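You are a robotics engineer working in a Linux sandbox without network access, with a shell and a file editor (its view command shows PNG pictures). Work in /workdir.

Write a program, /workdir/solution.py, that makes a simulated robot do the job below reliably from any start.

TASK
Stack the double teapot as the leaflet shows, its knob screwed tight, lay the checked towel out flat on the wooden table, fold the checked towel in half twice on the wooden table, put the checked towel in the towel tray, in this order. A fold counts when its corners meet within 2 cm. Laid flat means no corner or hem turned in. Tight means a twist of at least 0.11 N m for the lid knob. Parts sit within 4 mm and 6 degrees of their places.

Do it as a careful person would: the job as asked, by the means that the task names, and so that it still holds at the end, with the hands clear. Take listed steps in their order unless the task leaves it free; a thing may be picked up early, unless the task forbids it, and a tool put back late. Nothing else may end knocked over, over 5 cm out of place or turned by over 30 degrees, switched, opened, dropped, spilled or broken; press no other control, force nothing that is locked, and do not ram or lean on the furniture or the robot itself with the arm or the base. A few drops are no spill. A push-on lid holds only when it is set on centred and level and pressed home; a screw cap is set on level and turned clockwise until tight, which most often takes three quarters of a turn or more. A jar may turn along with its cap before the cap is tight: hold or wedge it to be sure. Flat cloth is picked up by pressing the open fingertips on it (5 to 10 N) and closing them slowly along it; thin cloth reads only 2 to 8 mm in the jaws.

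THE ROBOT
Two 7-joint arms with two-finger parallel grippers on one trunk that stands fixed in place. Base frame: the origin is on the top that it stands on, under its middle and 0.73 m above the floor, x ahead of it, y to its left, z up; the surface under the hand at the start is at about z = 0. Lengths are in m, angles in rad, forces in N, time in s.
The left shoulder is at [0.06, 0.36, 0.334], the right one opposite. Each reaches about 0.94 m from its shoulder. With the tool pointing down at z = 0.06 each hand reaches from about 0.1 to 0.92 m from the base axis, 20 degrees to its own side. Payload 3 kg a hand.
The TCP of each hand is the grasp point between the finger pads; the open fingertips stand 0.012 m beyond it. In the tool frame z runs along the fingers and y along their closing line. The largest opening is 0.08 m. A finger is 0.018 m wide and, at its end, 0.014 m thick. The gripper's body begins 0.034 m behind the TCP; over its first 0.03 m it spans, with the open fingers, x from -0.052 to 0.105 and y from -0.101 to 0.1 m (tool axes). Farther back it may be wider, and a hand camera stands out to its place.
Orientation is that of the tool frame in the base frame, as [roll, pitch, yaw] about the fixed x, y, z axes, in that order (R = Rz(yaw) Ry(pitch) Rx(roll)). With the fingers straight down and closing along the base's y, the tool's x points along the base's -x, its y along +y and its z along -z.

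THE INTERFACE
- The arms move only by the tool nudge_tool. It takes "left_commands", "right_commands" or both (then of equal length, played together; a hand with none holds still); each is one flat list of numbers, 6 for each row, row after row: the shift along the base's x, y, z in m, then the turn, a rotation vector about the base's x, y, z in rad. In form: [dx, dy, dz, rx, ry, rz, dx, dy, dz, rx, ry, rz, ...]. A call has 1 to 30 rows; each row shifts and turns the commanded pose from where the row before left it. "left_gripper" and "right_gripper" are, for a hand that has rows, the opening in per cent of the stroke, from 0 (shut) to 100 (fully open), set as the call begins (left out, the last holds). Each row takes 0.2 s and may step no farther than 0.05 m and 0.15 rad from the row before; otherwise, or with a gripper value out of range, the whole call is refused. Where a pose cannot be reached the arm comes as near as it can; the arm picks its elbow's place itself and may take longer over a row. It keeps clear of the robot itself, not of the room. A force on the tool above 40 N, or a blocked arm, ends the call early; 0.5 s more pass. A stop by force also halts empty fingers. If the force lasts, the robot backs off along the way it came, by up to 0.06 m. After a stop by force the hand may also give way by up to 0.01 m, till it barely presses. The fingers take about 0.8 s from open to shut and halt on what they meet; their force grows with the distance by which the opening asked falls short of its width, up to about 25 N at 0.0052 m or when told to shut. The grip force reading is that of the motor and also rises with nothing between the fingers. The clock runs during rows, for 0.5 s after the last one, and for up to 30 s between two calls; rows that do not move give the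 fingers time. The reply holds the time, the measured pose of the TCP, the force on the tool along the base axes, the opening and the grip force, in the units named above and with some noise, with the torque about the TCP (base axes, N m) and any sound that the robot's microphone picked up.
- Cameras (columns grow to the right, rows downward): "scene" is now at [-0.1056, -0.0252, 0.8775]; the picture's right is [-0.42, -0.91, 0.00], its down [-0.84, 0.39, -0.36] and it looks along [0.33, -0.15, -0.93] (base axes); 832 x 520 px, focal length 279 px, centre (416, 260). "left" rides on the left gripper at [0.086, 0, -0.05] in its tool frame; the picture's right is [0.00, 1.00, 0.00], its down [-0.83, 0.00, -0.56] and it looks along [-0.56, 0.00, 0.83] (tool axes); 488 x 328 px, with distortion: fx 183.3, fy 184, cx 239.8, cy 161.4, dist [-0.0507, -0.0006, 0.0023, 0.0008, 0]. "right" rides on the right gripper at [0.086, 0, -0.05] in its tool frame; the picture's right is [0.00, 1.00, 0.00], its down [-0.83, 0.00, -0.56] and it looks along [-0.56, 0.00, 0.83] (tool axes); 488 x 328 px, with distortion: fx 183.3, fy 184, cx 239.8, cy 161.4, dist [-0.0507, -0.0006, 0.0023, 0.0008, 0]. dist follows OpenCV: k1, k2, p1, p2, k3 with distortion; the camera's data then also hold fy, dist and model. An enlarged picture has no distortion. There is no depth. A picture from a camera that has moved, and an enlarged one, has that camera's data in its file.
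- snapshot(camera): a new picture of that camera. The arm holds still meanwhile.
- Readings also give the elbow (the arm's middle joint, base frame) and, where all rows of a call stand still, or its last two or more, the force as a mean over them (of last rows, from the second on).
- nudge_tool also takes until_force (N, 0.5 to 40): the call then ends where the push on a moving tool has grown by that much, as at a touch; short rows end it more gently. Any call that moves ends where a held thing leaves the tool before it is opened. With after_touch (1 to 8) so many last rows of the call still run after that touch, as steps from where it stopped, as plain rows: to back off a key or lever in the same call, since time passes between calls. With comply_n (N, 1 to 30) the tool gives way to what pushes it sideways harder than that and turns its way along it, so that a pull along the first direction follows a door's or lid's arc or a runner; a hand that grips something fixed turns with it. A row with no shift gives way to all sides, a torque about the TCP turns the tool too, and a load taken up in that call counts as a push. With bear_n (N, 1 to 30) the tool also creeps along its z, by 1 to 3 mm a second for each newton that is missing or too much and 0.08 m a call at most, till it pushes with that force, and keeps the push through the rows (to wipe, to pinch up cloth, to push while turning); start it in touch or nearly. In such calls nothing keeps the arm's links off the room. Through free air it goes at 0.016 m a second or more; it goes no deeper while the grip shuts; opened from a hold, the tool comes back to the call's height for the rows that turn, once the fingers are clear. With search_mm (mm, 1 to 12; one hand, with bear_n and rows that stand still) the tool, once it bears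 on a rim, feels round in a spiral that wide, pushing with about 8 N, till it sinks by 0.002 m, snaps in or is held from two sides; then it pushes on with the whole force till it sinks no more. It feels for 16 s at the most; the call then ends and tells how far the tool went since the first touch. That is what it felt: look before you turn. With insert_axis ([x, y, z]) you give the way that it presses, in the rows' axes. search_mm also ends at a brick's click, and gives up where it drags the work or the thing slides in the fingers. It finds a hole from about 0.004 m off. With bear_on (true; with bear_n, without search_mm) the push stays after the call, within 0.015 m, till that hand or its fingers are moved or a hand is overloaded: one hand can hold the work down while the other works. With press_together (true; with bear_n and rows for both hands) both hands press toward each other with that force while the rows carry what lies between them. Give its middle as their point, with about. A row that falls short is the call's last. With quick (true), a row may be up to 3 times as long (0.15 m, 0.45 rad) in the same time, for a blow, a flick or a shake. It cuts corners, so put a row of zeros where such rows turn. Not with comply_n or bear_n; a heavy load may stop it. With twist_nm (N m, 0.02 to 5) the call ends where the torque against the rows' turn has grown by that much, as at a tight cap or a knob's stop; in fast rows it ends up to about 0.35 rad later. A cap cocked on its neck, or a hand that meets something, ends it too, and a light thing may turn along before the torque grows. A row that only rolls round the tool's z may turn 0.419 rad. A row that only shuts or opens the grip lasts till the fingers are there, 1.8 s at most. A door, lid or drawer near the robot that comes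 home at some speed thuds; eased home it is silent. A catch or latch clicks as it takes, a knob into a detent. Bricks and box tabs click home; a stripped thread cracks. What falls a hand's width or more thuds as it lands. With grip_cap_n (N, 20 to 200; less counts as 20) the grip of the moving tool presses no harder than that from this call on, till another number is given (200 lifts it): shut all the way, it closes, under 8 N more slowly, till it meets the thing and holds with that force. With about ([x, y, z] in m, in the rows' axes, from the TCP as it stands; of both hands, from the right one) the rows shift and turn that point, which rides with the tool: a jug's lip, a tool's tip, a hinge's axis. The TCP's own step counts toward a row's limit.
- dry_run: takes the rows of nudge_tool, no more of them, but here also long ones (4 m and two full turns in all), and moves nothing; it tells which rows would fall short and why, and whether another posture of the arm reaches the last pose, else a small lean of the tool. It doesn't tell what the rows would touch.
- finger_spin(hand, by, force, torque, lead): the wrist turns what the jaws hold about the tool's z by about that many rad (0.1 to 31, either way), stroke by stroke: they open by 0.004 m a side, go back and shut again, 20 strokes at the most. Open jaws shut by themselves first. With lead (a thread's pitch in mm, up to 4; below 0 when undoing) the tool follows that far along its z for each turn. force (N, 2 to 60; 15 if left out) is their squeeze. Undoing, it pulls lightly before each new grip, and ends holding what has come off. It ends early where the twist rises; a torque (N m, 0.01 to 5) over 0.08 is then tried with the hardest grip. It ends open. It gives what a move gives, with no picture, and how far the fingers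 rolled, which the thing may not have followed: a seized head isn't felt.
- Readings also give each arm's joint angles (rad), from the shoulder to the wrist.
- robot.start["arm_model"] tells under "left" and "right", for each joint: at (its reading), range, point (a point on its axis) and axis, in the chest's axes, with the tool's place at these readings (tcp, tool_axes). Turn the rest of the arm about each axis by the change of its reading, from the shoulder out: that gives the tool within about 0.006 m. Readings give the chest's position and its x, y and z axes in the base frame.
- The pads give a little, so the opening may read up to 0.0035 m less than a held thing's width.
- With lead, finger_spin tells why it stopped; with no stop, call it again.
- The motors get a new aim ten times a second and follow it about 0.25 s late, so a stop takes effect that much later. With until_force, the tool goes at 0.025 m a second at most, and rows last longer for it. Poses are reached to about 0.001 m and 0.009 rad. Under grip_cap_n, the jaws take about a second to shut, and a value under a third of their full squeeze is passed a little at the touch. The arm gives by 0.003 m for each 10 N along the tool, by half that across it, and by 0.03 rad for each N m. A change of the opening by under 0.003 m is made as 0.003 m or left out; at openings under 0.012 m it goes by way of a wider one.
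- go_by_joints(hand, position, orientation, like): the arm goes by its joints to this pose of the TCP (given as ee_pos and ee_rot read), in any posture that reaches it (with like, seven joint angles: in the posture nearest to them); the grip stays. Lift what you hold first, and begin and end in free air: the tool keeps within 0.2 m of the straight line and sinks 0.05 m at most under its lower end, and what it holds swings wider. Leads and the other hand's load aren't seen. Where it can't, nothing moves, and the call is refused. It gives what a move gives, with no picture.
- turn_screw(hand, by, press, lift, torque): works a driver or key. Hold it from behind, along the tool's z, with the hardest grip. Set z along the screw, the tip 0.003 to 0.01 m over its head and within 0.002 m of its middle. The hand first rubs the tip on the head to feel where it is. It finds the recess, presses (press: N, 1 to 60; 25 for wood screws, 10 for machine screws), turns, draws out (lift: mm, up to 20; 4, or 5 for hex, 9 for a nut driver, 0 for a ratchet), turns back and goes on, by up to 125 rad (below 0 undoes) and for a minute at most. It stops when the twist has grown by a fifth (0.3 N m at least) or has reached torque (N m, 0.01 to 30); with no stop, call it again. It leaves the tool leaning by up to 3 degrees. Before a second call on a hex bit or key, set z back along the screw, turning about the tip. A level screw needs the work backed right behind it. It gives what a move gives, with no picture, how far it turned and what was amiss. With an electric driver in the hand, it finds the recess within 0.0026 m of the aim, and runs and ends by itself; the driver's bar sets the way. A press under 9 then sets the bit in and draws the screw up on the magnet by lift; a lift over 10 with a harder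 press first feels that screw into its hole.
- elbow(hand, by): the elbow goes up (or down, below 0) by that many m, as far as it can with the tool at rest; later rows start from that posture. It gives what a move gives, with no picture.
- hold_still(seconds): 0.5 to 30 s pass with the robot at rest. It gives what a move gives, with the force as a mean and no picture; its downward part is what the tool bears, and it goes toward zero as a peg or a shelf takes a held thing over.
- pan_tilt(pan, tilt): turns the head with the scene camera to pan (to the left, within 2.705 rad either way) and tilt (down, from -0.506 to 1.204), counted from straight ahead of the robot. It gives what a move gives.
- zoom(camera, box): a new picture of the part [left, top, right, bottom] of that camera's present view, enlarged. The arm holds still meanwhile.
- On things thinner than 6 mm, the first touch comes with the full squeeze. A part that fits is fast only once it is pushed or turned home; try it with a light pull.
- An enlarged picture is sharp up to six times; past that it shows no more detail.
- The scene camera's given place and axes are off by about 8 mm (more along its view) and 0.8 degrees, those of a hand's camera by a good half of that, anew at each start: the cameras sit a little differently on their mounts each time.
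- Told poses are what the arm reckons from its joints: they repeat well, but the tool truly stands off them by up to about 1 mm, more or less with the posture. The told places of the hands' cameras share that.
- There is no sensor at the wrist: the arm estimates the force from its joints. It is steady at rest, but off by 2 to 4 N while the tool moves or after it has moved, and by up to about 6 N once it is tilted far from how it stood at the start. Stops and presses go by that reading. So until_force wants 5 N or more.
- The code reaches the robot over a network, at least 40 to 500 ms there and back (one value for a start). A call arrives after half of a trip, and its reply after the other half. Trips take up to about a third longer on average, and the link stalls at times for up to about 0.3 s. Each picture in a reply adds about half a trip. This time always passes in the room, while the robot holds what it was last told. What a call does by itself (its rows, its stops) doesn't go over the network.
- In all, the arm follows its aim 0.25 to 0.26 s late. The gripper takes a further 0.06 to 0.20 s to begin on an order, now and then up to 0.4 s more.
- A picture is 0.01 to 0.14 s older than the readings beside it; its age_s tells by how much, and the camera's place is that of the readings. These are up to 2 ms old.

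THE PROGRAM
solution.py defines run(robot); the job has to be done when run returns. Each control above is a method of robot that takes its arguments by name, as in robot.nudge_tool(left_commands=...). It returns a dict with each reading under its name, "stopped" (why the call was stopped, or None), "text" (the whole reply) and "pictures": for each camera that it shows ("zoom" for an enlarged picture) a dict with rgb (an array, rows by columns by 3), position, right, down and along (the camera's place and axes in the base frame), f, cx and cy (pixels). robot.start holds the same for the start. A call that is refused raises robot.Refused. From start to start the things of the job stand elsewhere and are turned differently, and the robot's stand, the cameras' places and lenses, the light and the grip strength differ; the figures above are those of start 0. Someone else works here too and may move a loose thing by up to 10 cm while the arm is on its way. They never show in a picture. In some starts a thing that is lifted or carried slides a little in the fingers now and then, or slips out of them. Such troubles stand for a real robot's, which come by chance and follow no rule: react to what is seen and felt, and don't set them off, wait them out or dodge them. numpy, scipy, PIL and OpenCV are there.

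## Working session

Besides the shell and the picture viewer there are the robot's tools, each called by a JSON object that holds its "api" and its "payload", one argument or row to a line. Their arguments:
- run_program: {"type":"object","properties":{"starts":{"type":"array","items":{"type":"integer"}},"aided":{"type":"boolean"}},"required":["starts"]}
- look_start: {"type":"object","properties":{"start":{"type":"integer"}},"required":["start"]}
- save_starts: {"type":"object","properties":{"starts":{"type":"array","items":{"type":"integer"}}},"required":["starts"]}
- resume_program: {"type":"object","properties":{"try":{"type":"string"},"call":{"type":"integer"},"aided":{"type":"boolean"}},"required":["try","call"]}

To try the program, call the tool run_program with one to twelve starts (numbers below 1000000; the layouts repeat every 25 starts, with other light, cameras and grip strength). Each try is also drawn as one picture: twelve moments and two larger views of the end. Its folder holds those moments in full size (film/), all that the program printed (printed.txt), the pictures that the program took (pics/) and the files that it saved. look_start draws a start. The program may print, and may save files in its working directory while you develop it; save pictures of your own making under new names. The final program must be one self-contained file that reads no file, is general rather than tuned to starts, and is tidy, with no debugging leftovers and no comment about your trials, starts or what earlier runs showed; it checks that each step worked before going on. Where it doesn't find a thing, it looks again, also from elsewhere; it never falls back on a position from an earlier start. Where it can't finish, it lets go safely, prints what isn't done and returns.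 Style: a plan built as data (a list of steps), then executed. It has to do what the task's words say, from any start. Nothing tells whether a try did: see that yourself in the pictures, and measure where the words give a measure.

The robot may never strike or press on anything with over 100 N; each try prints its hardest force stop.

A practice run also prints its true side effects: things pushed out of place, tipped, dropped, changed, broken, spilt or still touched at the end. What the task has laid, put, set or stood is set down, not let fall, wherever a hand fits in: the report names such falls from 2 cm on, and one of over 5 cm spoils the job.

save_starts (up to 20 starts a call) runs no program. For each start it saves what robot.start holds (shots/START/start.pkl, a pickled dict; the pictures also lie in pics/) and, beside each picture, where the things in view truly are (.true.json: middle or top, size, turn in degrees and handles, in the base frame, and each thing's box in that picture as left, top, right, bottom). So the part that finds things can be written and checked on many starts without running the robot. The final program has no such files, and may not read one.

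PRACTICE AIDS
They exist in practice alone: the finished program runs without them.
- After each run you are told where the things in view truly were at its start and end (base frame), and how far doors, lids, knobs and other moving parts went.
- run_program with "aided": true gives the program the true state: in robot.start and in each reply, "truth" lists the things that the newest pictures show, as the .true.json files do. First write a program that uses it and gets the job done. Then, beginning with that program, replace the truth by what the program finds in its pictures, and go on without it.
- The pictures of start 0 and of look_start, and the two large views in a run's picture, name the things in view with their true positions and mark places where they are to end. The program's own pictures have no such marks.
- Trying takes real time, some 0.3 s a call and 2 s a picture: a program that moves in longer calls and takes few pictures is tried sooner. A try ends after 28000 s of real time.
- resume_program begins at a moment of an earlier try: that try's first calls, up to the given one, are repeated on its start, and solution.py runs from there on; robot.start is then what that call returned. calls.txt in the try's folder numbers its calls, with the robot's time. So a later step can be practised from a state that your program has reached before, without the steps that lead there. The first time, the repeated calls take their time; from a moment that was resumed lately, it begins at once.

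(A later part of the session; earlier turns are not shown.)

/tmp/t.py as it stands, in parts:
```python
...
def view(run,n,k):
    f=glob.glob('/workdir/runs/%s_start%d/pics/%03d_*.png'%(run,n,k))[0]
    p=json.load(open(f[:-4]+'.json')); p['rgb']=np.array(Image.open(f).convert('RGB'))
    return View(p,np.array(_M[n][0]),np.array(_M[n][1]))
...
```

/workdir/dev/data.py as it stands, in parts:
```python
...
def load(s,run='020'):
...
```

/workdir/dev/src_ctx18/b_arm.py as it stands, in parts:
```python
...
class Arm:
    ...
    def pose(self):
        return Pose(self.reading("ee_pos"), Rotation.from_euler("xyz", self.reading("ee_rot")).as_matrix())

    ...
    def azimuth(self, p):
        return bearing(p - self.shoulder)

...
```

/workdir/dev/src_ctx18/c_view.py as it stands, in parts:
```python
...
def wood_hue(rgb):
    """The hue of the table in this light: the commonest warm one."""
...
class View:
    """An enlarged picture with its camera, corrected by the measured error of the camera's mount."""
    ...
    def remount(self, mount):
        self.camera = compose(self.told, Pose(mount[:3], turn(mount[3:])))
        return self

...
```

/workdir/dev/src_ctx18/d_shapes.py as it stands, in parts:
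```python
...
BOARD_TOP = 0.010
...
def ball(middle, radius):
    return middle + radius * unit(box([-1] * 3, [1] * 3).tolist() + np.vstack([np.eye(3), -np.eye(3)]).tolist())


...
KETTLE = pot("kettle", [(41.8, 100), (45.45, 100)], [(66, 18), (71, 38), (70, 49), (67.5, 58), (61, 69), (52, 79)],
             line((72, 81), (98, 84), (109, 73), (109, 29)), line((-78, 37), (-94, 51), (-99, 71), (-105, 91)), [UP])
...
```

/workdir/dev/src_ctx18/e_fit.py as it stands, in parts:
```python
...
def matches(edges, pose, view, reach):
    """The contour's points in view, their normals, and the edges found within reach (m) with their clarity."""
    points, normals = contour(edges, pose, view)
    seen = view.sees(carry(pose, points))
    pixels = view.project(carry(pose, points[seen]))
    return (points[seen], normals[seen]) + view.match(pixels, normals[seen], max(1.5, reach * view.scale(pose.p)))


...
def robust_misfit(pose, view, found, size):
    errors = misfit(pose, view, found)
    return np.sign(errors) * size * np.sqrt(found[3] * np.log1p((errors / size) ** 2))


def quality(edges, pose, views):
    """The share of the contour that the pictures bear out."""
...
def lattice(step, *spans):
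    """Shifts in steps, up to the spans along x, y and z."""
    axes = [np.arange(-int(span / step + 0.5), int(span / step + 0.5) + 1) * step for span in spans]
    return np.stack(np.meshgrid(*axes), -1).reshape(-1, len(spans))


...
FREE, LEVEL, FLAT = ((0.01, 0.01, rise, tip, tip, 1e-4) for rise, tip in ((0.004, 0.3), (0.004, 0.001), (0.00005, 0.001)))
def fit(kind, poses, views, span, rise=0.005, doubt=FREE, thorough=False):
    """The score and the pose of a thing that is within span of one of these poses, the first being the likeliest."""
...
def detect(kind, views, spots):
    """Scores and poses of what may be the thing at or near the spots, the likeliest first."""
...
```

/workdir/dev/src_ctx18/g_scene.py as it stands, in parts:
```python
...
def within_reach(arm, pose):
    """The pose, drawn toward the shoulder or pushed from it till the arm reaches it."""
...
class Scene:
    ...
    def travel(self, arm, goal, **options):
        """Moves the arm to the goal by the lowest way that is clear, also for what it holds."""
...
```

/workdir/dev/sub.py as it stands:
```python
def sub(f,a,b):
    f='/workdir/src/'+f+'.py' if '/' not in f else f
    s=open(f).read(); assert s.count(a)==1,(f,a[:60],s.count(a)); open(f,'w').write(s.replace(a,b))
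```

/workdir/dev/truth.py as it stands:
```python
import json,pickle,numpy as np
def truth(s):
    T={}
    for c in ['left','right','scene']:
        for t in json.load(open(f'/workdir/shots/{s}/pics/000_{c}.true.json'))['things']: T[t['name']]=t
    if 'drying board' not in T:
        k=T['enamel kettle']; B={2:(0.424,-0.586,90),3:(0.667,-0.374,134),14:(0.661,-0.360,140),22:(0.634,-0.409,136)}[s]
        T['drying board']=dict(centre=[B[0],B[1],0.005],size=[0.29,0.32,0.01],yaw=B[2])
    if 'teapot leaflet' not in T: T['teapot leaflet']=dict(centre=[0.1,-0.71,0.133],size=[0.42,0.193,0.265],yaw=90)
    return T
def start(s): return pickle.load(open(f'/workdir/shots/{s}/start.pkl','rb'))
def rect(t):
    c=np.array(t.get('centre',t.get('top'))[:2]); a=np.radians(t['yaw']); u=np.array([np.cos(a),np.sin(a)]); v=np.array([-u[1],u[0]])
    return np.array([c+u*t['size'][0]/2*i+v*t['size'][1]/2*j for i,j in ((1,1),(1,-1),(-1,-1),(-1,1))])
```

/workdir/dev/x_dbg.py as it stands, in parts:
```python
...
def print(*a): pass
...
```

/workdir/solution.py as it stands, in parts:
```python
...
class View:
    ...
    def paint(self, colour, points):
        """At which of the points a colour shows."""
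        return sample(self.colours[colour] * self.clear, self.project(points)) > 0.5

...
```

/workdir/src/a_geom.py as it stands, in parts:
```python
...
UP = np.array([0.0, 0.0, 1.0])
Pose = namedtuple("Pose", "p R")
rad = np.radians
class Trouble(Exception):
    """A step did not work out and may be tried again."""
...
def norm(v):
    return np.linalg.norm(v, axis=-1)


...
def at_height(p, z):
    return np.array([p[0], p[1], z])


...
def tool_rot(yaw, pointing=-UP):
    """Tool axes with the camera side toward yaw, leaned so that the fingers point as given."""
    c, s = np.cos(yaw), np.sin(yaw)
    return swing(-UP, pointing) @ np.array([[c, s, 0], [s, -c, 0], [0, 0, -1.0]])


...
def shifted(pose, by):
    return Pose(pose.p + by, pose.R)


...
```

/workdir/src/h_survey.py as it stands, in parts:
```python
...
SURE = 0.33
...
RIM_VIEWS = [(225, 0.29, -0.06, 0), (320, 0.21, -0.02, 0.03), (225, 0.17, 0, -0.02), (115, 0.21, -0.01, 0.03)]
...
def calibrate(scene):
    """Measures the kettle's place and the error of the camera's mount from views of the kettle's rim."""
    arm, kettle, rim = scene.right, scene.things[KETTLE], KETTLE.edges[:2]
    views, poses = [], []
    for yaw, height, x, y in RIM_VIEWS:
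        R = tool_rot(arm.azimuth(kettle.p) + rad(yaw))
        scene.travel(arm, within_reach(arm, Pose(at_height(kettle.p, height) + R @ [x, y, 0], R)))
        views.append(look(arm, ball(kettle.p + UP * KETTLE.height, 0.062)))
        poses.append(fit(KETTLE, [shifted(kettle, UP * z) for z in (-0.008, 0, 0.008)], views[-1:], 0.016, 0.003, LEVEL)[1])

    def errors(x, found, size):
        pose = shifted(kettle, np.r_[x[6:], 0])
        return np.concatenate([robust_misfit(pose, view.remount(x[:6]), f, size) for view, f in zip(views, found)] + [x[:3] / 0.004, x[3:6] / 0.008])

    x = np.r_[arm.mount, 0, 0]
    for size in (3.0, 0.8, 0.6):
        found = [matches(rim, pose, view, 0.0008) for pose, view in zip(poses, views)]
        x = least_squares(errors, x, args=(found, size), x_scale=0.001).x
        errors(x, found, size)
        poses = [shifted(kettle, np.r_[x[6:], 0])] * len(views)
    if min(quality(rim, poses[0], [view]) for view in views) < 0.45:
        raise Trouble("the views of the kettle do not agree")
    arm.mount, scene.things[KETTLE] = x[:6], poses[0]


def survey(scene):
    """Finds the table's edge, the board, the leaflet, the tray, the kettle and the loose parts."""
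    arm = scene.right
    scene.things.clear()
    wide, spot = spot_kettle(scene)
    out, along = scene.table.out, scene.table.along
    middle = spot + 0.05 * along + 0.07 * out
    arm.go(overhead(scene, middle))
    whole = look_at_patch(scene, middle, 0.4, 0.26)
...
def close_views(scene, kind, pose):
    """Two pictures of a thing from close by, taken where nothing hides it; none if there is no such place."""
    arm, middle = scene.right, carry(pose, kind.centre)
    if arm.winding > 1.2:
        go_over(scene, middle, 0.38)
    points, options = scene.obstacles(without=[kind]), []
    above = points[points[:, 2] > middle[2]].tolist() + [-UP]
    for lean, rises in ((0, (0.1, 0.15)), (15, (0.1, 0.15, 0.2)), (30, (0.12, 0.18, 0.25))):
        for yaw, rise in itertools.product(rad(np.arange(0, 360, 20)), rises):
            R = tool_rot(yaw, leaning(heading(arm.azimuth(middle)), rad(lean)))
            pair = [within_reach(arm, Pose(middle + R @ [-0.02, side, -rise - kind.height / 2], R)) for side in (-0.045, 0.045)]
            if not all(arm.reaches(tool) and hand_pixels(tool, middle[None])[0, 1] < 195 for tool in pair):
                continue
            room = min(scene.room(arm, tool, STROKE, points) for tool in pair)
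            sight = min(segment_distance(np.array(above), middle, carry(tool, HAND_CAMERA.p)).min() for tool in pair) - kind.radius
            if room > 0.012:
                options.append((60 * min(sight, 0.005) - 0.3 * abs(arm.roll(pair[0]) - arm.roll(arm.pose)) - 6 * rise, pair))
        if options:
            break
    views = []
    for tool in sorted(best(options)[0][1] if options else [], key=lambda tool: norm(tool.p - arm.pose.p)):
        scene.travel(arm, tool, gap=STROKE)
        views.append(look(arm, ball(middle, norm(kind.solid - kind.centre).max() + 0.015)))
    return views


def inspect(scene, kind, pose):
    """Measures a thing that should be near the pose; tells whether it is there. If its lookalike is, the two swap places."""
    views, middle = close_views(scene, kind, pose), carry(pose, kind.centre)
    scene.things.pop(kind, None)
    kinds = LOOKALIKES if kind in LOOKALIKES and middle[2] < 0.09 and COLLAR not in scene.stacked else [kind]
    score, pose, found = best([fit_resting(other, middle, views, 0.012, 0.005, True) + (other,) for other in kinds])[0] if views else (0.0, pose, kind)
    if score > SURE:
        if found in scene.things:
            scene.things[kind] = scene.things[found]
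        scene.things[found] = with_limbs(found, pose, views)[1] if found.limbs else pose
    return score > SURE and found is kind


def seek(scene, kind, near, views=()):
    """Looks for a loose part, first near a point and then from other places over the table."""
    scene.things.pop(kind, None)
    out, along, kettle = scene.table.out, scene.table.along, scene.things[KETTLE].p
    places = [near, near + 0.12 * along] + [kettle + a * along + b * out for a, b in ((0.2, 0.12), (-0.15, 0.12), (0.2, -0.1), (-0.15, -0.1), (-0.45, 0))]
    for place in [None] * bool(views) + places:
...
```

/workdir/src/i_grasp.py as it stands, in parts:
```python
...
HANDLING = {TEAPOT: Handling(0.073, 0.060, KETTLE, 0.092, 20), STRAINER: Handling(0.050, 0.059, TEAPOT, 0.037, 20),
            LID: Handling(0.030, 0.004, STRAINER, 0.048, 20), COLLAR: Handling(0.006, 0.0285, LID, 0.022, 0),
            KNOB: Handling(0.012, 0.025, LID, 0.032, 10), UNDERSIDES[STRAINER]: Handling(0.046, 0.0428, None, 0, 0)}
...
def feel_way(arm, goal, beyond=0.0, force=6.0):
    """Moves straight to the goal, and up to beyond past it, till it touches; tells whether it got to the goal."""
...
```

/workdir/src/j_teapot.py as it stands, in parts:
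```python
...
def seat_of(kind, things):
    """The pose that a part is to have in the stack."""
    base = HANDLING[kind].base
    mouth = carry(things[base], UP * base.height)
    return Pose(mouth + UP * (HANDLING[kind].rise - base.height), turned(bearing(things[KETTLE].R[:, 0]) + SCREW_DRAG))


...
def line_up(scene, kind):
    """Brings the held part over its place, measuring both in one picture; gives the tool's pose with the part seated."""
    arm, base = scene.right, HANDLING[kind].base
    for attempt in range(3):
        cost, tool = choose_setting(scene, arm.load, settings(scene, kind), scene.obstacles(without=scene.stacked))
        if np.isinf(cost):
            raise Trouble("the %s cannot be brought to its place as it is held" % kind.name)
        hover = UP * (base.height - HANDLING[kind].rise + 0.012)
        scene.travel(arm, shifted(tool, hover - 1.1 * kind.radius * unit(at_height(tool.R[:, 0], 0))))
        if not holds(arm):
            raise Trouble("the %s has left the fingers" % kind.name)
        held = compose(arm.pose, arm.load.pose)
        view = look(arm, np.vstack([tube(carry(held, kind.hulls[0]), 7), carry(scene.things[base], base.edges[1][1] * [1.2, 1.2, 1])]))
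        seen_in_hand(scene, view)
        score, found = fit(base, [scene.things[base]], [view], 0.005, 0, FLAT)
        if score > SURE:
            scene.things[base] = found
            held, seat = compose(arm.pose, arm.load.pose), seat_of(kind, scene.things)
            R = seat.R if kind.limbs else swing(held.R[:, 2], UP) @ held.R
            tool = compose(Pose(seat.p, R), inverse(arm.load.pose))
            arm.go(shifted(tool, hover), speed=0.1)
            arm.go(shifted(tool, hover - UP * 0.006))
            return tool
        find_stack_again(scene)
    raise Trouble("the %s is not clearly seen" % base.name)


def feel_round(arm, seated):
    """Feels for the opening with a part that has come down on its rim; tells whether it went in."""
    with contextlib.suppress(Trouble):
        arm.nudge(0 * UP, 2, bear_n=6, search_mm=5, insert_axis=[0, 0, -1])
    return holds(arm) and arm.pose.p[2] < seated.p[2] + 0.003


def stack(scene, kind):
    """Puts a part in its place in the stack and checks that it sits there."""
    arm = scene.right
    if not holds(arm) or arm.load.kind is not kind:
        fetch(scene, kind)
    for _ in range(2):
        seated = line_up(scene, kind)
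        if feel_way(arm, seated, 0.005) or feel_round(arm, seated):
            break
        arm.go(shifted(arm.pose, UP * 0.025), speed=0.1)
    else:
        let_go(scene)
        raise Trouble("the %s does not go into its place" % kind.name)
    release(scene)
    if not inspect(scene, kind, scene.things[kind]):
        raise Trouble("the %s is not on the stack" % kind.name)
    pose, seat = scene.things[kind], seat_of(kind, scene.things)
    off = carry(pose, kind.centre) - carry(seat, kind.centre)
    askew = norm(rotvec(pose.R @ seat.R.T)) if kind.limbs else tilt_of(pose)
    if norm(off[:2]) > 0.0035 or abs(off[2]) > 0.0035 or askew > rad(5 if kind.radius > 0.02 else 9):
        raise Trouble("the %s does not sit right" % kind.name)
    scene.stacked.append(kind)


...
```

```bash
cd /workdir && cat dev/t_st.py | cut -c1-240; cat dev/mnt.py | cut -c1-200; sed -n 40,94p src/c_view.py; sed -n 128,159p src/c_view.py; sed -n 30,51p src/d_shapes.py
```

```text
import sys,json,glob,os,re; sys.path.insert(0,'/workdir/dev')
from lib import *
from multiprocessing import Pool
CH=0.036
def phase(v,p,across,CH=CH):
    s=np.arange(-CH,CH,0.001); pts=at_height(p,0.003)+s[:,None]*across+np.linspace(-0.008,0.008,5)[:,None,None]*np.cross(across,UP)
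    c=sample(v.rgb,v.project(pts)); h=np.log((c[...,0]+2)/(c[...,1]+2)).mean(0); w=np.hanning(len(s))
    return ((h-h@w/w.sum())*w)@np.exp(-2j*np.pi*s/CH)
def one(d):
    st=int(d.split('start')[1]); tb=table_of(st); fs=sorted(glob.glob(d+'/pics/*_zoom.png')); rd=lambda f:cv2.imread(f)[...,::-1].copy()
    try: m=json.load(open(d+'/mount.json'))
    except: return
    def V(f): P=json.load(open(f[:-4]+'.json')); P['rgb']=rd(f); return View(P,np.array(m[0]),np.array(m[1]))
    last=None
    for i,f in enumerate(fs[:-1]):
        P=json.load(open(f[:-4]+'.json'))
        if i<20 or not 0.36<P['position'][2]<0.45 or P['f']>330: continue
        v=V(f); c=v.on_plane(np.array([244.,164]),0)
        try: o=Outline(tb,v,c,0.35)
        except Trouble: continue
        if o.area>0.1: last=(v,o,V(fs[i+1]))
    if not last: return
    v,o,close=last; q=o.quadrangle(tb.along); inward=level(q[:2].mean(0)-q[2:].mean(0)); across=np.cross(UP,inward); across*=np.sign(across@tb.along)
    ph=[phase(v,o.flanks(q[2:].mean(0)+s*inward,inward).mean(0),across) for s in np.arange(0.05,0.35,0.02)]
    ref=sum(p/abs(p) for p in ph); mm=lambda z:np.angle(z/ref)*CH/2/np.pi*1000
    tool=compose(close.told,inverse(HAND_CAMERA)).p
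    f1=''
    if os.path.exists(d+'/log.txt'):
        L=[l for l in open(d+'/log.txt') if ' F1 ' in l]
        if L: f1=re.findall(r'\[(-?\d+),',L[0].split(' F1 ')[1])[0]
    return (round(mm(phase(close,tool,across)),1),round(mm(phase(v,tool,across)),1),f1,d[14:].replace('_start',':'),round(np.angle(ref)*CH/2/np.pi*1000,1),round(np.std(mm(np.array(ph))),1))
with Pool(4) as p:
    for l in sorted(filter(None,p.map(one,[d for r in sys.argv[1:] for d in sorted(glob.glob('/workdir/runs/%s_start*'%r))]))): print(*l,end=' | ')
"""mnt.py RUN_start...: writes mount.json for an unaided run from its pictures"""
import sys,json,glob; sys.path.insert(0,'/workdir/dev')
import lib; from lib import *
from truth import truth,start
from types import SimpleNamespace as NS
for d in sys.argv[1:]:
    st=int(d.split('start')[1]); d='/workdir/runs/'+d; fs=sorted(glob.glob(d+'/pics/*_zoom.png')); rd=lambda f:cv2.imread(f)[...,::-1].copy(); wood=wood_hue(rd(fs[0]))
    it=iter(fs[6:10])
    def look(arm,p=None):
        f=next(it); P=json.load(open(f[:-4]+'.json')); P['rgb']=rd(f); return View(P,np.zeros(6),wood)
    lib.look=look; lib.within_reach=lambda a,p:p
    k=truth(st%25)['enamel kettle']; arm=NS(mount=np.zeros(6),azimuth=lambda p:0)
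    sc=NS(right=arm,things={KETTLE:Pose(at_height(k['centre'],BOARD_TOP),np.eye(3))},travel=lambda *a:None); calibrate(sc)
    json.dump([arm.mount.tolist(),wood.tolist()],open(d+'/mount.json','w')); print(d,arm.mount)


def colour_classes(rgb, wood):
    red, blue = np.moveaxis(hues(rgb) - wood, -1, 0)
    cool = blue > 0.16 - 0.15 * np.clip(red, -0.4, 0)
    grey = cool & (red > -0.42) & (red < 0.05)
    wooden = ~cool & (blue > -0.5) & (red > -0.2) & (red < 0.4)
    level = rgb.mean(2) / np.median(rgb.mean(2)[wooden] if wooden.any() else rgb)
    reddish = (red > 0.2) & (blue > 0.15)
    white = np.median(blue[reddish]) if reddish.sum() > 30 else 0.37
    pale = (blue > 0.6 * white) & (red > -0.5 * white - 0.15) & (level > 0.2)
    cloth = pale & (blue < white + 0.1 + 0.2 * np.maximum(red, 0)) & (red > -0.5 * white - 0.09)
    cloth |= (red > 0.2) & (blue > 0.22 * white) & (blue < white + 0.3) & (level > 0.15)
    classes = dict(wood=wooden, cool=cool, grey=grey, dark=grey & (level < 0.85), light=grey & (level > 0.6), blue=cool & (red < -0.42),
                   yellow=(blue <= -0.5) & (red < 0.18), pale=pale, cloth=cloth,
                   check=cloth & (blue > 0.8 * white) & (red > 0.13 - 0.5 * white))
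    classes["lit"] = classes["check"] | cloth & ((level > 0.95) & (blue > 0.8 * white) | (red > 0.2))
    classes["whiteness"] = np.where(red > 0.2, 1, blue / white)
    return {name: mask.astype(np.float32) for name, mask in classes.items()}


class View:
    """An enlarged picture with its camera, corrected by the measured error of the camera's mount."""

    def __init__(self, picture, mount, wood):
        self.told = Pose(np.array(picture["position"]), Rotation.from_matrix(
            np.column_stack([picture[key] for key in ("right", "down", "along")])).as_matrix())
        self.f, self.centre = picture["f"], np.array([picture["cx"], picture["cy"]]) - 0.5
        self.rgb = cv2.GaussianBlur(np.asarray(picture["rgb"], np.float32), (0, 0), 0.9)
        self.clear = np.zeros(self.rgb.shape[:2], np.float32)
        self.clear[3:-3, 3:-3] = 1
        level = cv2.GaussianBlur(self.rgb.mean(2), (0, 0), 3)[..., None] + 0.2 * np.median(self.rgb) + 3
        self.slopes = [cv2.Sobel(self.rgb, -1, *order, scale=0.125) / level for order in ((1, 0), (0, 1))]
        self.colours, self.spreads = colour_classes(self.rgb, wood), {}
        self.remount(mount)

    def remount(self, mount):
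        self.camera = compose(self.told, Pose(mount[:3], turn(mount[3:])))
        return self

    def project(self, points):
        local = (points - self.camera.p) @ self.camera.R
        return self.f * local[..., :2] / np.maximum(local[..., 2:], 1e-3) + self.centre

    def scale(self, point):
        """Pixels to the metre at a point."""
        return self.f / max((point - self.camera.p) @ self.camera.R[:, 2], 1e-3)

    def on_plane(self, pixels, z):
        rays = np.concatenate([(pixels - self.centre) / self.f, np.ones(pixels.shape[:-1] + (1,))], -1) @ self.camera.R.T
        return self.camera.p + rays * (z - self.camera.p[2]) / np.minimum(rays[..., 2:], -1e-3)

    def sees(self, points):
        return sample(self.clear, self.project(points)) > 0.5

        return pixels + offset[:, None] * normals, clarity[:, 1:-1][best] * (merit[best] > 0)


def hand_boxes(gap):
    """The hand as boxes (low and high corners) in the tool's frame; the fingers come first."""
    fingers = [((-wide, gap / 2, back), (wide, gap / 2 + thick, front))
               for wide, thick, back, front in ((0.009, 0.016, -0.01, 0.012), (0.011, 0.027, -0.034, -0.01))]
    fingers += [((low[0], -high[1], low[2]), (high[0], -low[1], high[2])) for low, high in fingers]
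    return np.array(fingers + [((-0.027, -0.101, -0.11), (0.027, 0.101, -0.034)), ((-0.052, -0.02, -0.11), (0, 0.02, -0.034)),
                               ((0, -0.025, -0.11), (0.112, 0.025, -0.034)), ((-0.046, -0.046, -0.2), (0.046, 0.046, -0.11))])


def box(low, high):
    return np.array(list(itertools.product(*zip(low, high))))


def look(arm, points=None):
    """An enlarged picture of the points, or of all in sight, by the arm's camera."""
    pixels = np.array([[0, 0], [488, 328]]) if points is None else np.clip(hand_pixels(arm.pose, points), 0, [488, 328])
    middle, size = (pixels.min(0) + pixels.max(0)) / 2, np.ptp(pixels, axis=0)
    half = np.array([244, 164]) * np.clip(max(size / [488, 328]), 1 / 6, 1)
    middle = np.clip(middle, half, [488, 328] - half)
    frame = [int(round(v)) for v in np.r_[middle - half, middle + half]]
    picture = arm.rig.call("zoom", camera=arm.name, box=frame)["pictures"]["zoom"]
    if arm.wood is None:
        arm.wood = wood_hue(picture["rgb"])
    view = View(picture, arm.mount, arm.wood)
    for low, high in hand_boxes(arm.gap)[:4]:
        view.hide(carry(arm.pose, box(low, high)), 4)
    return view


# edges: (number of probes, points of a convex piece), from the top down; colours: (class, points); hulls: convex
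# pieces that make it up; axes: the ways it may lean; limbs: the colours that tell how it is turned.
class Kind:
    def __init__(self, name, edges, colours, hulls, axes, limbs=()):
        self.name, self.edges, self.colours, self.hulls, self.axes, self.limbs = name, edges, colours, hulls, axes, limbs
        self.solid = np.vstack(hulls)
        self.height = self.solid[:, 2].max()
        self.centre, self.radius = UP * self.height / 2, norm(hulls[0][:, :2]).max()

    def resting(self, middle, axis=UP):
        """Its pose with its middle above a point, its lowest point between the table's and the board's top."""
        R = swing(UP, axis)
        return Pose(at_height(middle - R @ self.centre, BOARD_TOP / 2 - (self.solid @ R[2]).min()), R)


def pot(name, rim, body, handle, spout, axes):
    edges = [(50, circles(rim[0])), (50, circles(rim[1])), (60, circles(*body))]
    hulls = [circles((0.7 * body[0][0], 0), *body, *rim, every=2)] + np.split(tube(handle, 11), 3) + np.split(tube(spout, 11), 3)
    return Kind(name, edges, [("blue", circles(*body[3:], every=4)), ("cool", circles((0.6 * rim[0][0], rim[0][1]), every=8))],
                hulls, axes, [("grey", handle[2:9]), ("blue", spout[2:])])
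```

```bash
cd /workdir && python - <<'E'
import sys; sys.path.insert(0,'/workdir/dev')
from sub import sub
s=open('src/j_teapot.py').read()
a=s.index('def feel_round'); b=s.index('def stack(scene, kind)')
s=s[:a]+'''def lower_in(arm, kind, seated):
    """Lowers the held part to its seat, pressing harder if it rubs; tells whether it went in rather than stand on the rim."""
    depth = HANDLING[HANDLING[kind].base and kind].base.height - HANDLING[kind].rise
    return any(feel_way(arm, seated, 0.005, force) for force in (6.0, 11.0)) or arm.pose.p[2] - seated.p[2] < min(0.6 * depth, 0.01)


'''.replace('HANDLING[HANDLING[kind].base and kind]','HANDLING[kind]')+s[b:]
open('src/j_teapot.py','w').write(s)
sub('j_teapot','''        seated = line_up(scene, kind)
        if feel_way(arm, seated, 0.005) or feel_round(arm, seated):
''','''        if lower_in(arm, kind, line_up(scene, kind)):
''')
sub('j_teapot','''        if score > SURE:
            scene.things[base] = found
''','''        pushed = base is KETTLE and attempt == 0 and norm(found.p - scene.things[base].p) > 0.003
        if score > SURE and not pushed:
            scene.things[base] = found
''')
E
./mk; dev/mp 186_start215 0 32
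```

```text
(no output)
```

View /workdir/pics/m1.png

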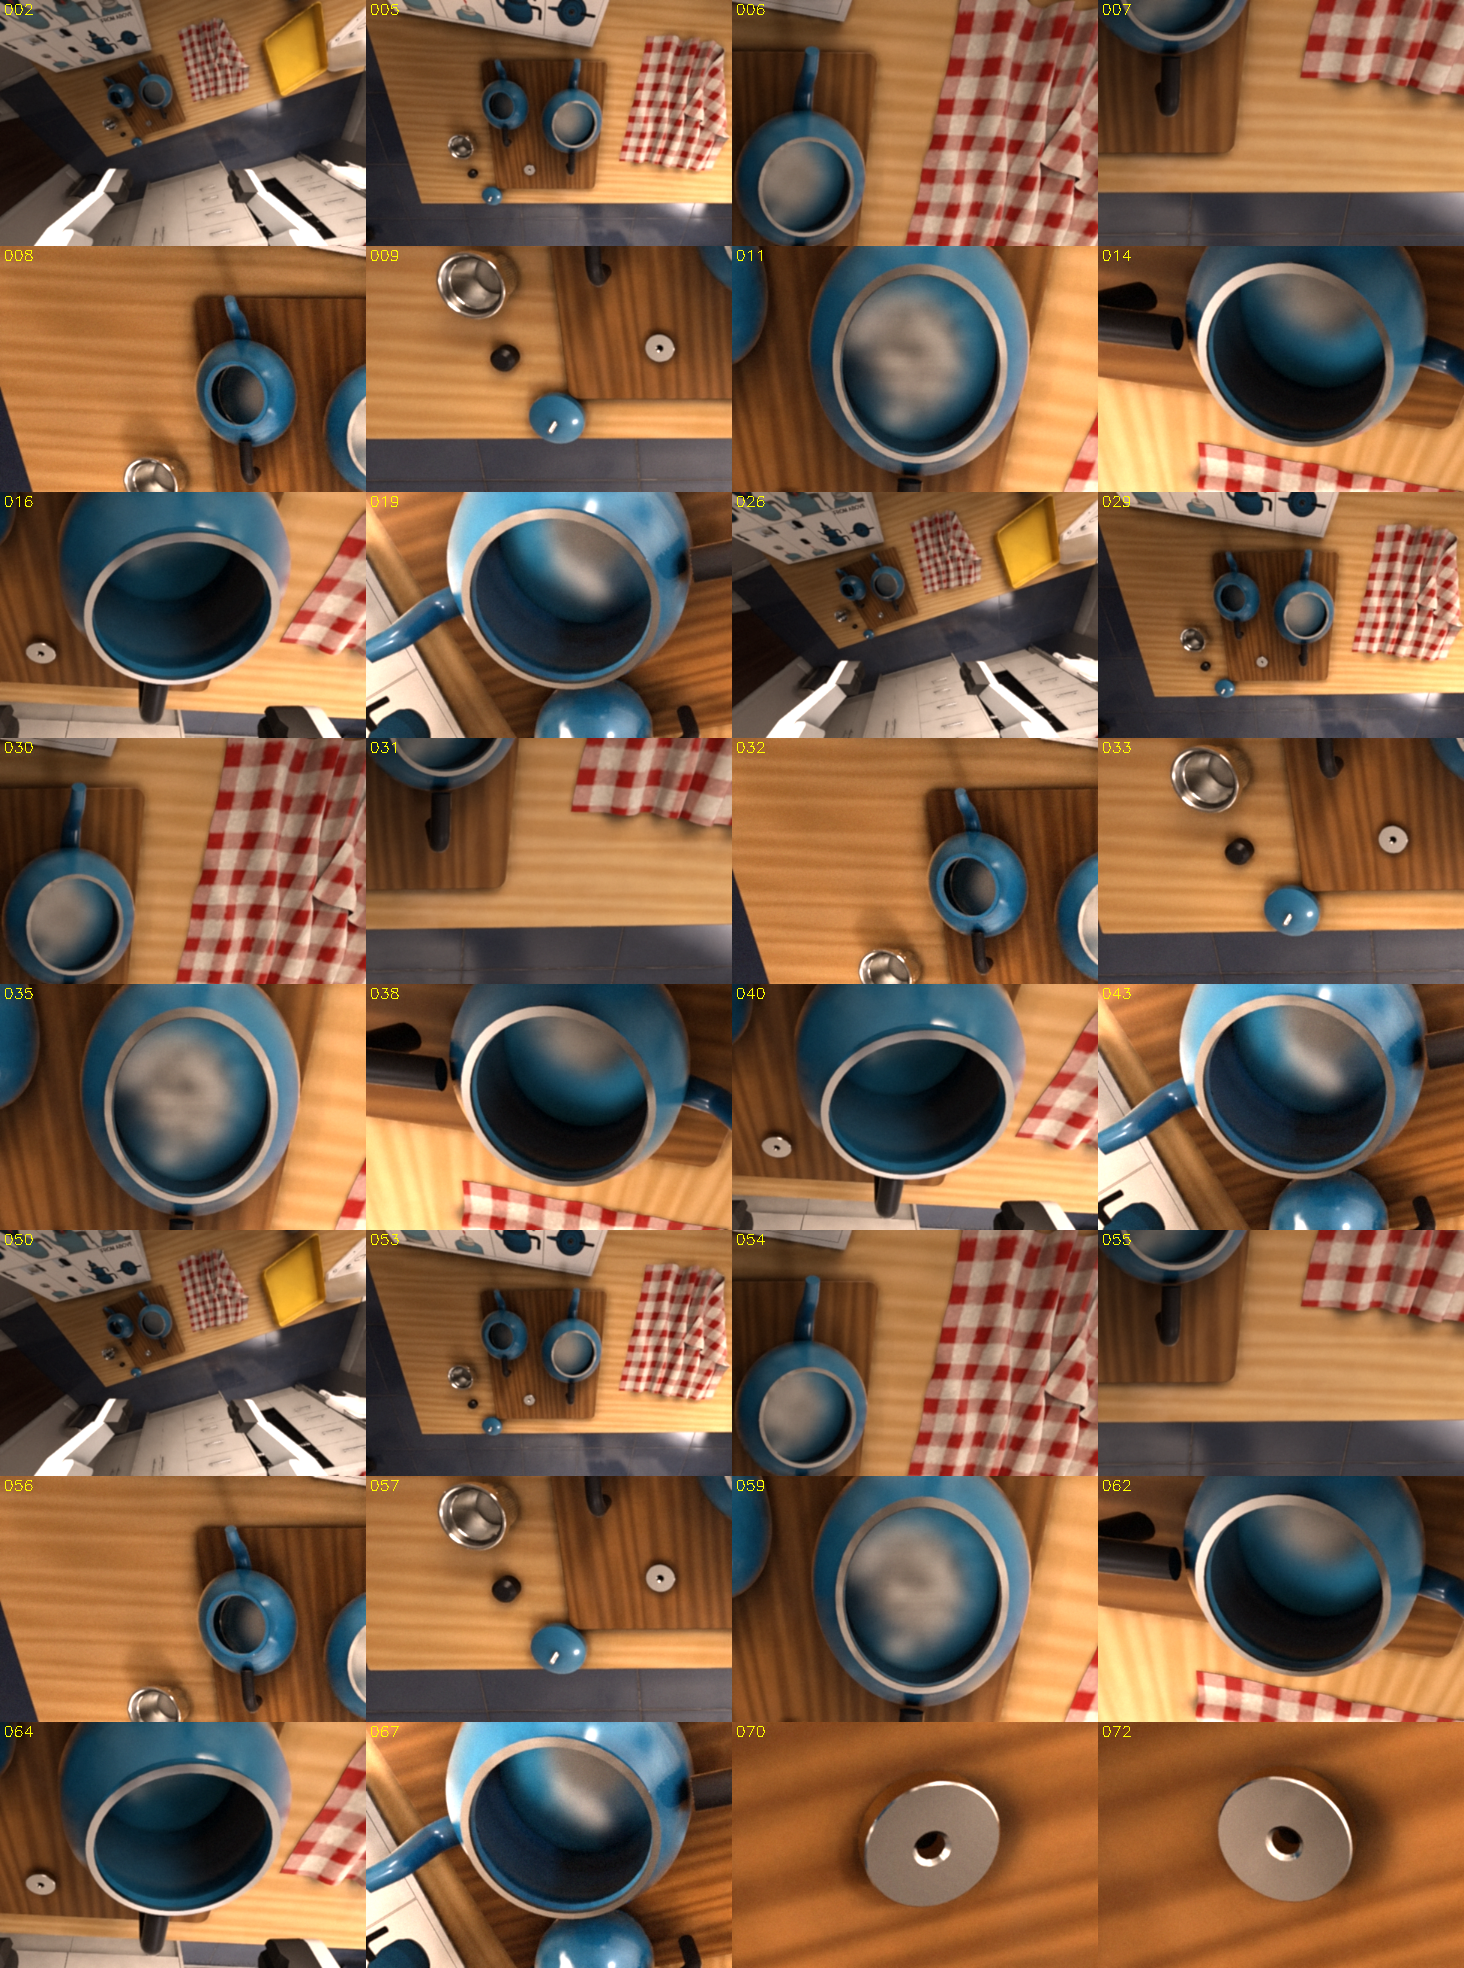

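```bash
cd /workdir && cat dev/lib.py | head -12 | cut -c1-160; cat > dev/t_cal.py <<'E'
import sys,json,glob; sys.path.insert(0,'/workdir/dev')
import lib; from lib import *
from truth import truth,start
from types import SimpleNamespace as NS
from multiprocessing import Pool
def one(a):
    d,k0=a
    st=int(d.split('start')[1]); fs=sorted(glob.glob(d+'/pics/*_zoom.png')); rd=lambda f:cv2.imread(f)[...,::-1].copy(); wood=wood_hue(rd(fs[0]))
    def V(f): P=json.load(open(f[:-4]+'.json')); P['rgb']=rd(f); return View(P,np.zeros(6),wood)
    it=iter(fs[k0+6:k0+10]); vs=[]
    def look(arm,p=None): vs.append(V(next(it))); return vs[-1]
    lib.look=look; lib.within_reach=lambda a,p:p
    k=truth(st%25)['enamel kettle']; arm=NS(mount=np.zeros(6),azimuth=lambda p:0)
    c=at_height(k['centre'],0); f=detect(KETTLE,[V(fs[k0+1])],c+np.c_[lattice(0.005,0.1,0.1),np.zeros(41*41)])[0][1]
    p0=Pose(at_height(f.p+UP*0.1@f.R.T,BOARD_TOP),np.eye(3))
    sc=NS(right=arm,things={KETTLE:p0},travel=lambda *a:None); Q=[]; q0=lib.quality; f0=lib.fit; F=[]
    def q(e,p,v):
        r=q0(e,p,v)
        if len(e)==2: Q.append(round(r,2))
        return r
    def ft(*a): r=f0(*a); F.append((round(r[0],2),np.round(1000*(r[1].p-c-UP*0.01)).astype(int).tolist())); return r
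    lib.quality=q; lib.fit=ft
    try: calibrate(sc); ok=1
    except Trouble: ok=0
    lib.quality=q0; lib.fit=f0
    return '%s %d ok%d init %s Q %s %s'%(d[-12:],k0,ok,np.round(1000*(p0.p-c)[:2]),[float(x) for x in Q],F if not ok or min(Q)<0.55 else '')
jobs=[('/workdir/runs/186_start215',k) for k in (0,10,20)]+[(d,0) for r in sys.argv[1:] for d in sorted(glob.glob('/workdir/runs/%s_start*'%r))]
with Pool(4) as p: print(*p.map(one,jobs),sep='\n')
E
time python dev/t_cal.py 186 181 | sed 's/np.float..//g'
```

```text
import glob,sys
sys.path[:0]=['/workdir/dev']
for _f in sorted(glob.glob('/workdir/src/[a-y]_*.py')): exec(compile(open(_f).read(),_f,'exec'),globals())
from data import load,mont,pic
np.set_printoptions(precision=4,suppress=True,linewidth=170)
def table_of(st):
    from truth import truth
    w=truth(st%25)['wooden table']; f=rad(w['yaw']-90); tb=Table.__new__(Table); tb.facing=f; tb.out,tb.along=heading(f),heading(f-np.pi/2); tb.edge=np.array(w[
186_start215 0 ok0 init [-1. -3.] Q [0.44, 0.41, 0.48, 0.52] [((0.7), [-5, -4, 16]), ((0.36), [3, -5, 12]), ((0.45), [-4, -2, 11]), ((0.37), [-3, 4, 14])]
186_start215 10 ok0 init [-1. -2.] Q [0.44, 0.44, 0.52, 0.3] [((0.68), [-5, -4, 16]), ((0.37), [3, -5, 13]), ((0.43), [-4, -2, 11]), ((0.41), [-2, 4, 7])]
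186_start215 20 ok1 init [-1. -3.] Q [0.86, 0.78, 0.82, 0.79] 
186_start212 0 ok1 init [ 3. -9.] Q [0.84, 0.84, 0.89, 0.77] 
186_start213 0 ok1 init [-1. -3.] Q [0.82, 0.85, 0.88, 0.7] 
186_start214 0 ok1 init [-1.  0.] Q [0.87, 0.8, 0.93, 0.83] 
186_start215 0 ok0 init [-1. -3.] Q [0.44, 0.41, 0.48, 0.52] [((0.7), [-5, -4, 16]), ((0.36), [3, -5, 12]), ((0.45), [-4, -2, 11]), ((0.37), [-3, 4, 14])]
186_start216 0 ok1 init [ 3. -5.] Q [0.8, 0.76, 0.82, 0.72] 
186_start217 0 ok1 init [-2. -0.] Q [0.92, 0.81, 0.89, 0.8] 
186_start218 0 ok1 init [ 1. -8.] Q [0.86, 0.86, 0.89, 0.78] 
186_start219 0 ok1 init [-4. -5.] Q [0.82, 0.79, 0.9, 0.83] 
186_start220 0 ok1 init [-4.  0.] Q [0.87, 0.88, 0.87, 0.85] 
186_start221 0 ok1 init [-7.  3.] Q [0.93, 0.89, 0.98, 0.86] 
186_start222 0 ok1 init [-1. -5.] Q [0.88, 0.86, 0.92, 0.89] 
186_start223 0 ok1 init [ 3. -4.] Q [0.85, 0.87, 0.94, 0.81] 
181_start200 0 ok1 init [-1. -3.] Q [0.88, 0.88, 0.91, 0.87] 
181_start201 0 ok1 init [ 0. -6.] Q [0.85, 0.76, 0.76, 0.73] 
181_start202 0 ok1 init [-1. -2.] Q [0.86, 0.79, 0.93, 0.9] 
181_start203 0 ok1 init [-0. -3.] Q [0.79, 0.83, 0.87, 0.81] 
181_start204 0 ok1 init [-2.  3.] Q [0.84, 0.8, 0.92, 0.78] 
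181_start205 0 ok1 init [-4. -4.] Q [0.88, 0.79, 0.84, 0.76] 
181_start206 0 ok1 init [-4. -5.] Q [0.92, 0.82, 0.89, 0.82] 
181_start207 0 ok1 init [ 0. -5.] Q [0.85, 0.88, 0.9, 0.87] 
181_start208 0 ok1 init [-6. -8.] Q [0.93, 0.74, 0.91, 0.8] 
181_start209 0 ok1 init [-4. -2.] Q [0.87, 0.83, 0.84, 0.81] 
181_start210 0 ok1 init [9. 3.] Q [0.83, 0.79, 0.78, 0.75] 
181_start211 0 ok1 init [1. 1.] Q [0.89, 0.86, 0.92, 0.78] 
real	0m40.995s
user	1m13.973s
sys	0m2.509s
```

```bash
cd /workdir && cp src/h_survey.py dev/h_old.py && python - <<'E'
import sys; sys.path.insert(0,'/workdir/dev')
s=open('src/h_survey.py').read()
a=s.index('    views, poses = [], []\n    for yaw, height'); b=s.index('def survey(scene)')
s=s[:a]+'''    views = []
    for yaw, height, x, y in RIM_VIEWS:
        R = tool_rot(arm.azimuth(kettle.p) + rad(yaw))
        scene.travel(arm, within_reach(arm, Pose(at_height(kettle.p, height) + R @ [x, y, 0], R)))
        views.append(look(arm, ball(kettle.p + UP * KETTLE.height, 0.062)))

    def errors(x, found, size):
        pose = shifted(kettle, np.r_[x[6:], 0])
        return np.concatenate([robust_misfit(pose, view.remount(x[:6]), f, size) for view, f in zip(views, found)] + [x[:3] / 0.004, x[3:6] / 0.008])

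    for depth in (0, -0.009, 0.009, -0.017, 0.017):
        x = np.r_[0, 0, depth, np.zeros(5)]
        poses = [fit(KETTLE, [shifted(kettle, UP * z) for z in (0, -0.007, 0.007)], [view.remount(x[:6])], 0.018, 0.003, LEVEL)[1] for view in views]
        for size in (3.0, 0.8, 0.6):
            found = [matches(rim, pose, view, 0.0008) for pose, view in zip(poses, views)]
            x = least_squares(errors, x, args=(found, size), x_scale=0.001).x
            errors(x, found, size)
            poses = [shifted(kettle, np.r_[x[6:], 0])] * len(views)
        if min(quality(rim, poses[0], [view]) for view in views) > 0.55:
            arm.mount, scene.things[KETTLE] = x[:6], poses[0]
            return
    raise Trouble("the views of the kettle do not agree")


'''+s[b:]
open('src/h_survey.py','w').write(s)
E
cat > dev/t_cal2.py <<'E'
import sys,json,glob; sys.path.insert(0,'/workdir/dev')
import lib; from lib import *
from truth import truth,start
from types import SimpleNamespace as NS
from multiprocessing import Pool
def one(a):
    d,k0,dz,seed=a; rng=np.random.default_rng(seed); e=np.r_[rng.normal(0,0.004,2)*(dz!=0),dz]
    st=int(d.split('start')[1]); fs=sorted(glob.glob(d+'/pics/*_zoom.png')); rd=lambda f:cv2.imread(f)[...,::-1].copy(); wood=wood_hue(rd(fs[0]))
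    def V(f):
        P=json.load(open(f[:-4]+'.json')); P['rgb']=rd(f); P['position']=np.array(P['position'])+e@np.array([P['right'],P['down'],P['along']]); return View(P,np.zeros(6),wood)
    it=iter(fs[k0+6:k0+10]); vs=[]
    def look(arm,p=None): vs.append(V(next(it))); return vs[-1]
    lib.look=look; lib.within_reach=lambda a,p:p
    k=truth(st%25)['enamel kettle']; arm=NS(mount=np.zeros(6),azimuth=lambda p:0)
    c=at_height(k['centre'],0); sf,f=detect(KETTLE,[V(fs[k0+1])],c+np.c_[lattice(0.005,0.1,0.1),np.zeros(41*41)])[0]
    p0=Pose(at_height(f.p+UP*0.1@f.R.T,BOARD_TOP),np.eye(3))
    sc=NS(right=arm,things={KETTLE:p0},travel=lambda *a:None); Q=[]; q0=lib.quality
    def q(e,p,v):
        r=q0(e,p,v)
        if len(e)==2: Q.append(round(r,2))
        return r
    lib.quality=q
    try: calibrate(sc); ok=1
    except Trouble: ok=0
    lib.quality=q0
    return '%s %d dz%d ok%d s%.2f n%d Q %.2f z%.1f'%(d[-3:],k0,1000*dz,ok,sf,len(Q)/4,min(Q[-4:]),1000*(arm.mount[2]+dz))
jobs=[('/workdir/runs/186_start215',k,0,0) for k in (0,10,20)]+[(d,0,dz,i) for i,d in enumerate(sorted(glob.glob('/workdir/runs/186_start*'))) for dz in (-0.013,0.013)]
with Pool(4) as p: print(*p.map(one,jobs),sep=' | ')
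E
time python dev/t_cal2.py
```

```text
215 0 dz0 ok1 s0.47 n3 Q 0.76 z15.9 | 215 10 dz0 ok1 s0.46 n3 Q 0.78 z15.8 | 215 20 dz0 ok1 s0.47 n3 Q 0.78 z15.8 | 212 0 dz-13 ok1 s0.57 n1 Q 0.77 z2.2 | 212 0 dz13 ok1 s0.57 n1 Q 0.77 z2.2 | 213 0 dz-13 ok1 s0.56 n1 Q 0.70 z-4.1 | 213 0 dz13 ok1 s0.58 n1 Q 0.70 z-4.1 | 214 0 dz-13 ok1 s0.67 n1 Q 0.80 z-4.4 | 214 0 dz13 ok1 s0.68 n1 Q 0.80 z-4.4 | 215 0 dz-13 ok1 s0.41 n3 Q 0.64 z15.8 | 215 0 dz13 ok1 s0.57 n1 Q 0.76 z15.9 | 216 0 dz-13 ok1 s0.62 n1 Q 0.72 z2.6 | 216 0 dz13 ok1 s0.53 n1 Q 0.71 z2.7 | 217 0 dz-13 ok1 s0.60 n3 Q 0.80 z4.6 | 217 0 dz13 ok1 s0.61 n1 Q 0.80 z4.6 | 218 0 dz-13 ok1 s0.47 n3 Q 0.78 z2.8 | 218 0 dz13 ok1 s0.58 n1 Q 0.78 z2.8 | 219 0 dz-13 ok1 s0.62 n1 Q 0.79 z4.3 | 219 0 dz13 ok1 s0.61 n1 Q 0.79 z4.3 | 220 0 dz-13 ok1 s0.65 n3 Q 0.85 z9.1 | 220 0 dz13 ok1 s0.65 n1 Q 0.84 z9.1 | 221 0 dz-13 ok1 s0.77 n1 Q 0.86 z3.5 | 221 0 dz13 ok1 s0.77 n1 Q 0.86 z3.5 | 222 0 dz-13 ok1 s0.65 n1 Q 0.86 z4.1 | 222 0 dz13 ok1 s0.67 n1 Q 0.86 z4.1 | 223 0 dz-13 ok1 s0.56 n1 Q 0.81 z-3.8 | 223 0 dz13 ok1 s0.56 n1 Q 0.81 z-3.8
real	0m55.634s
user	1m36.979s
sys	0m2.217s
```

```bash
cd /workdir && grep -n 'view.paint("lit", points)' -B8 -A6 src/k_outline.py | cut -c1-200; python dev/t_st.py 186 2>&1 | tail -3; for s in $(seq 212 223); do python dev/mnt.py 186_start$s >/dev/null 2>&1 & done; wait; python dev/t_st.py 186
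```

```text
10-    def __init__(self, table, view, middle, reach, cell=0.0015):
11-        axis = np.arange(-reach, reach, cell)
12-        points = at_height(middle, 0.003) + np.stack(np.meshgrid(axis, axis, [0.0]), -1)[:, :, 0]
13-        checks = grown(view.paint("check", points), -0.002 / cell)
14-        near, on_table = grown(checks, 0.03 / cell), points @ table.out < table.edge - 0.008
15-        whiteness = sample(view.colours["whiteness"], view.project(points))
16-        wood = (on_table & ~near & view.sees(points) & (whiteness < 0.85)).astype(np.float32)
17-        glare, weight = (cv2.GaussianBlur(values, (0, 0), 0.015 / cell) for values in (wood * whiteness, wood))
18:        mask = near & (view.paint("lit", points) | (view.paint("cloth", points) | view.paint("pale", points)) & on_table) & (2 * whiteness > 1 + glare / (weight + 1e-4))
19-        for cells in (-1, 3, -5, 3):
20-            mask = grown(mask, cells)
21-        mask = largest(mask)
22-        if mask.sum() * cell ** 2 < 0.001:
23-            raise Trouble("the towel is not in view")
24-        border = max(cv2.findContours(mask.astype(np.uint8), cv2.RETR_EXTERNAL, cv2.CHAIN_APPROX_NONE)[0], key=len)[::-1, 0]
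1.6 2.5  186:222 -8.0 1.4 | 5.3 2.9  186:216 -7.8 1.5 | 0.7 2.2  186:212 -8.7 1.0 | 1.0 2.5  186:218 -8.0 1.3 | 1.1 2.0  186:221 -8.5 1.7 | 1.6 2.5  186:222 -8.0 1.4 | 1.8 2.1  186:214 -8.1 1.0 | 1.9 2.9  186:213 -8.7 1.1 | 2.0 2.6  186:223 -8.3 1.4 | 2.2 2.5  186:217 -8.4 1.1 | 2.9 2.7  186:219 -8.7 1.1 | 3.0 3.2  186:215 -7.8 1.1 | 3.3 3.0  186:220 -8.3 1.3 | 5.3 2.9  186:216 -7.8 1.5 | 
```

```bash
cd /workdir && python - <<'E'
import sys; sys.path.insert(0,'/workdir/dev')
from sub import sub
sub('k_outline','''        mask = near & (view.paint("lit", points) | (view.paint("cloth", points) | view.paint("pale", points)) & on_table) & (2 * whiteness > 1 + glare / (weight + 1e-4))
''','''        coloured = view.paint("lit", points) | (view.paint("cloth", points) | view.paint("pale", points)) & on_table
        mask = near & coloured & (2 * whiteness > 1 + glare / (weight + 1e-4))
''')
E
./mk && python -m pyflakes solution.py 2>&1 | head; grep -n "def lower_in" -A30 solution.py; cp solution.py dev/sol_190.py
```

```text
python3.13: No module named pyflakes
1420:def lower_in(arm, kind, seated):
1421-    """Lowers the held part to its seat, pressing harder if it rubs; tells whether it went in rather than stand on the rim."""
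1422-    depth = HANDLING[kind].base.height - HANDLING[kind].rise
1423-    return any(feel_way(arm, seated, 0.005, force) for force in (6.0, 11.0)) or arm.pose.p[2] - seated.p[2] < min(0.6 * depth, 0.01)
1424-
1425-
1426-def stack(scene, kind):
1427-    """Puts a part in its place in the stack and checks that it sits there."""
1428-    arm = scene.right
1429-    if not holds(arm) or arm.load.kind is not kind:
1430-        fetch(scene, kind)
1431-    for _ in range(2):
1432-        if lower_in(arm, kind, line_up(scene, kind)):
1433-            break
1434-        arm.go(shifted(arm.pose, UP * 0.025), speed=0.1)
1435-    else:
1436-        let_go(scene)
1437-        raise Trouble("the %s does not go into its place" % kind.name)
1438-    release(scene)
1439-    if not inspect(scene, kind, scene.things[kind]):
1440-        raise Trouble("the %s is not on the stack" % kind.name)
1441-    pose, seat = scene.things[kind], seat_of(kind, scene.things)
1442-    off = carry(pose, kind.centre) - carry(seat, kind.centre)
1443-    askew = norm(rotvec(pose.R @ seat.R.T)) if kind.limbs else tilt_of(pose)
1444-    if norm(off[:2]) > 0.0035 or abs(off[2]) > 0.0035 or askew > rad(5 if kind.radius > 0.02 else 9):
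1445-        raise Trouble("the %s does not sit right" % kind.name)
1446-    scene.stacked.append(kind)
1447-
1448-
1449-def screw_knob(scene):
1450-    """Screws the knob down while pressing on it, which keeps the lid from turning along, and tries whether it is tight."""
```

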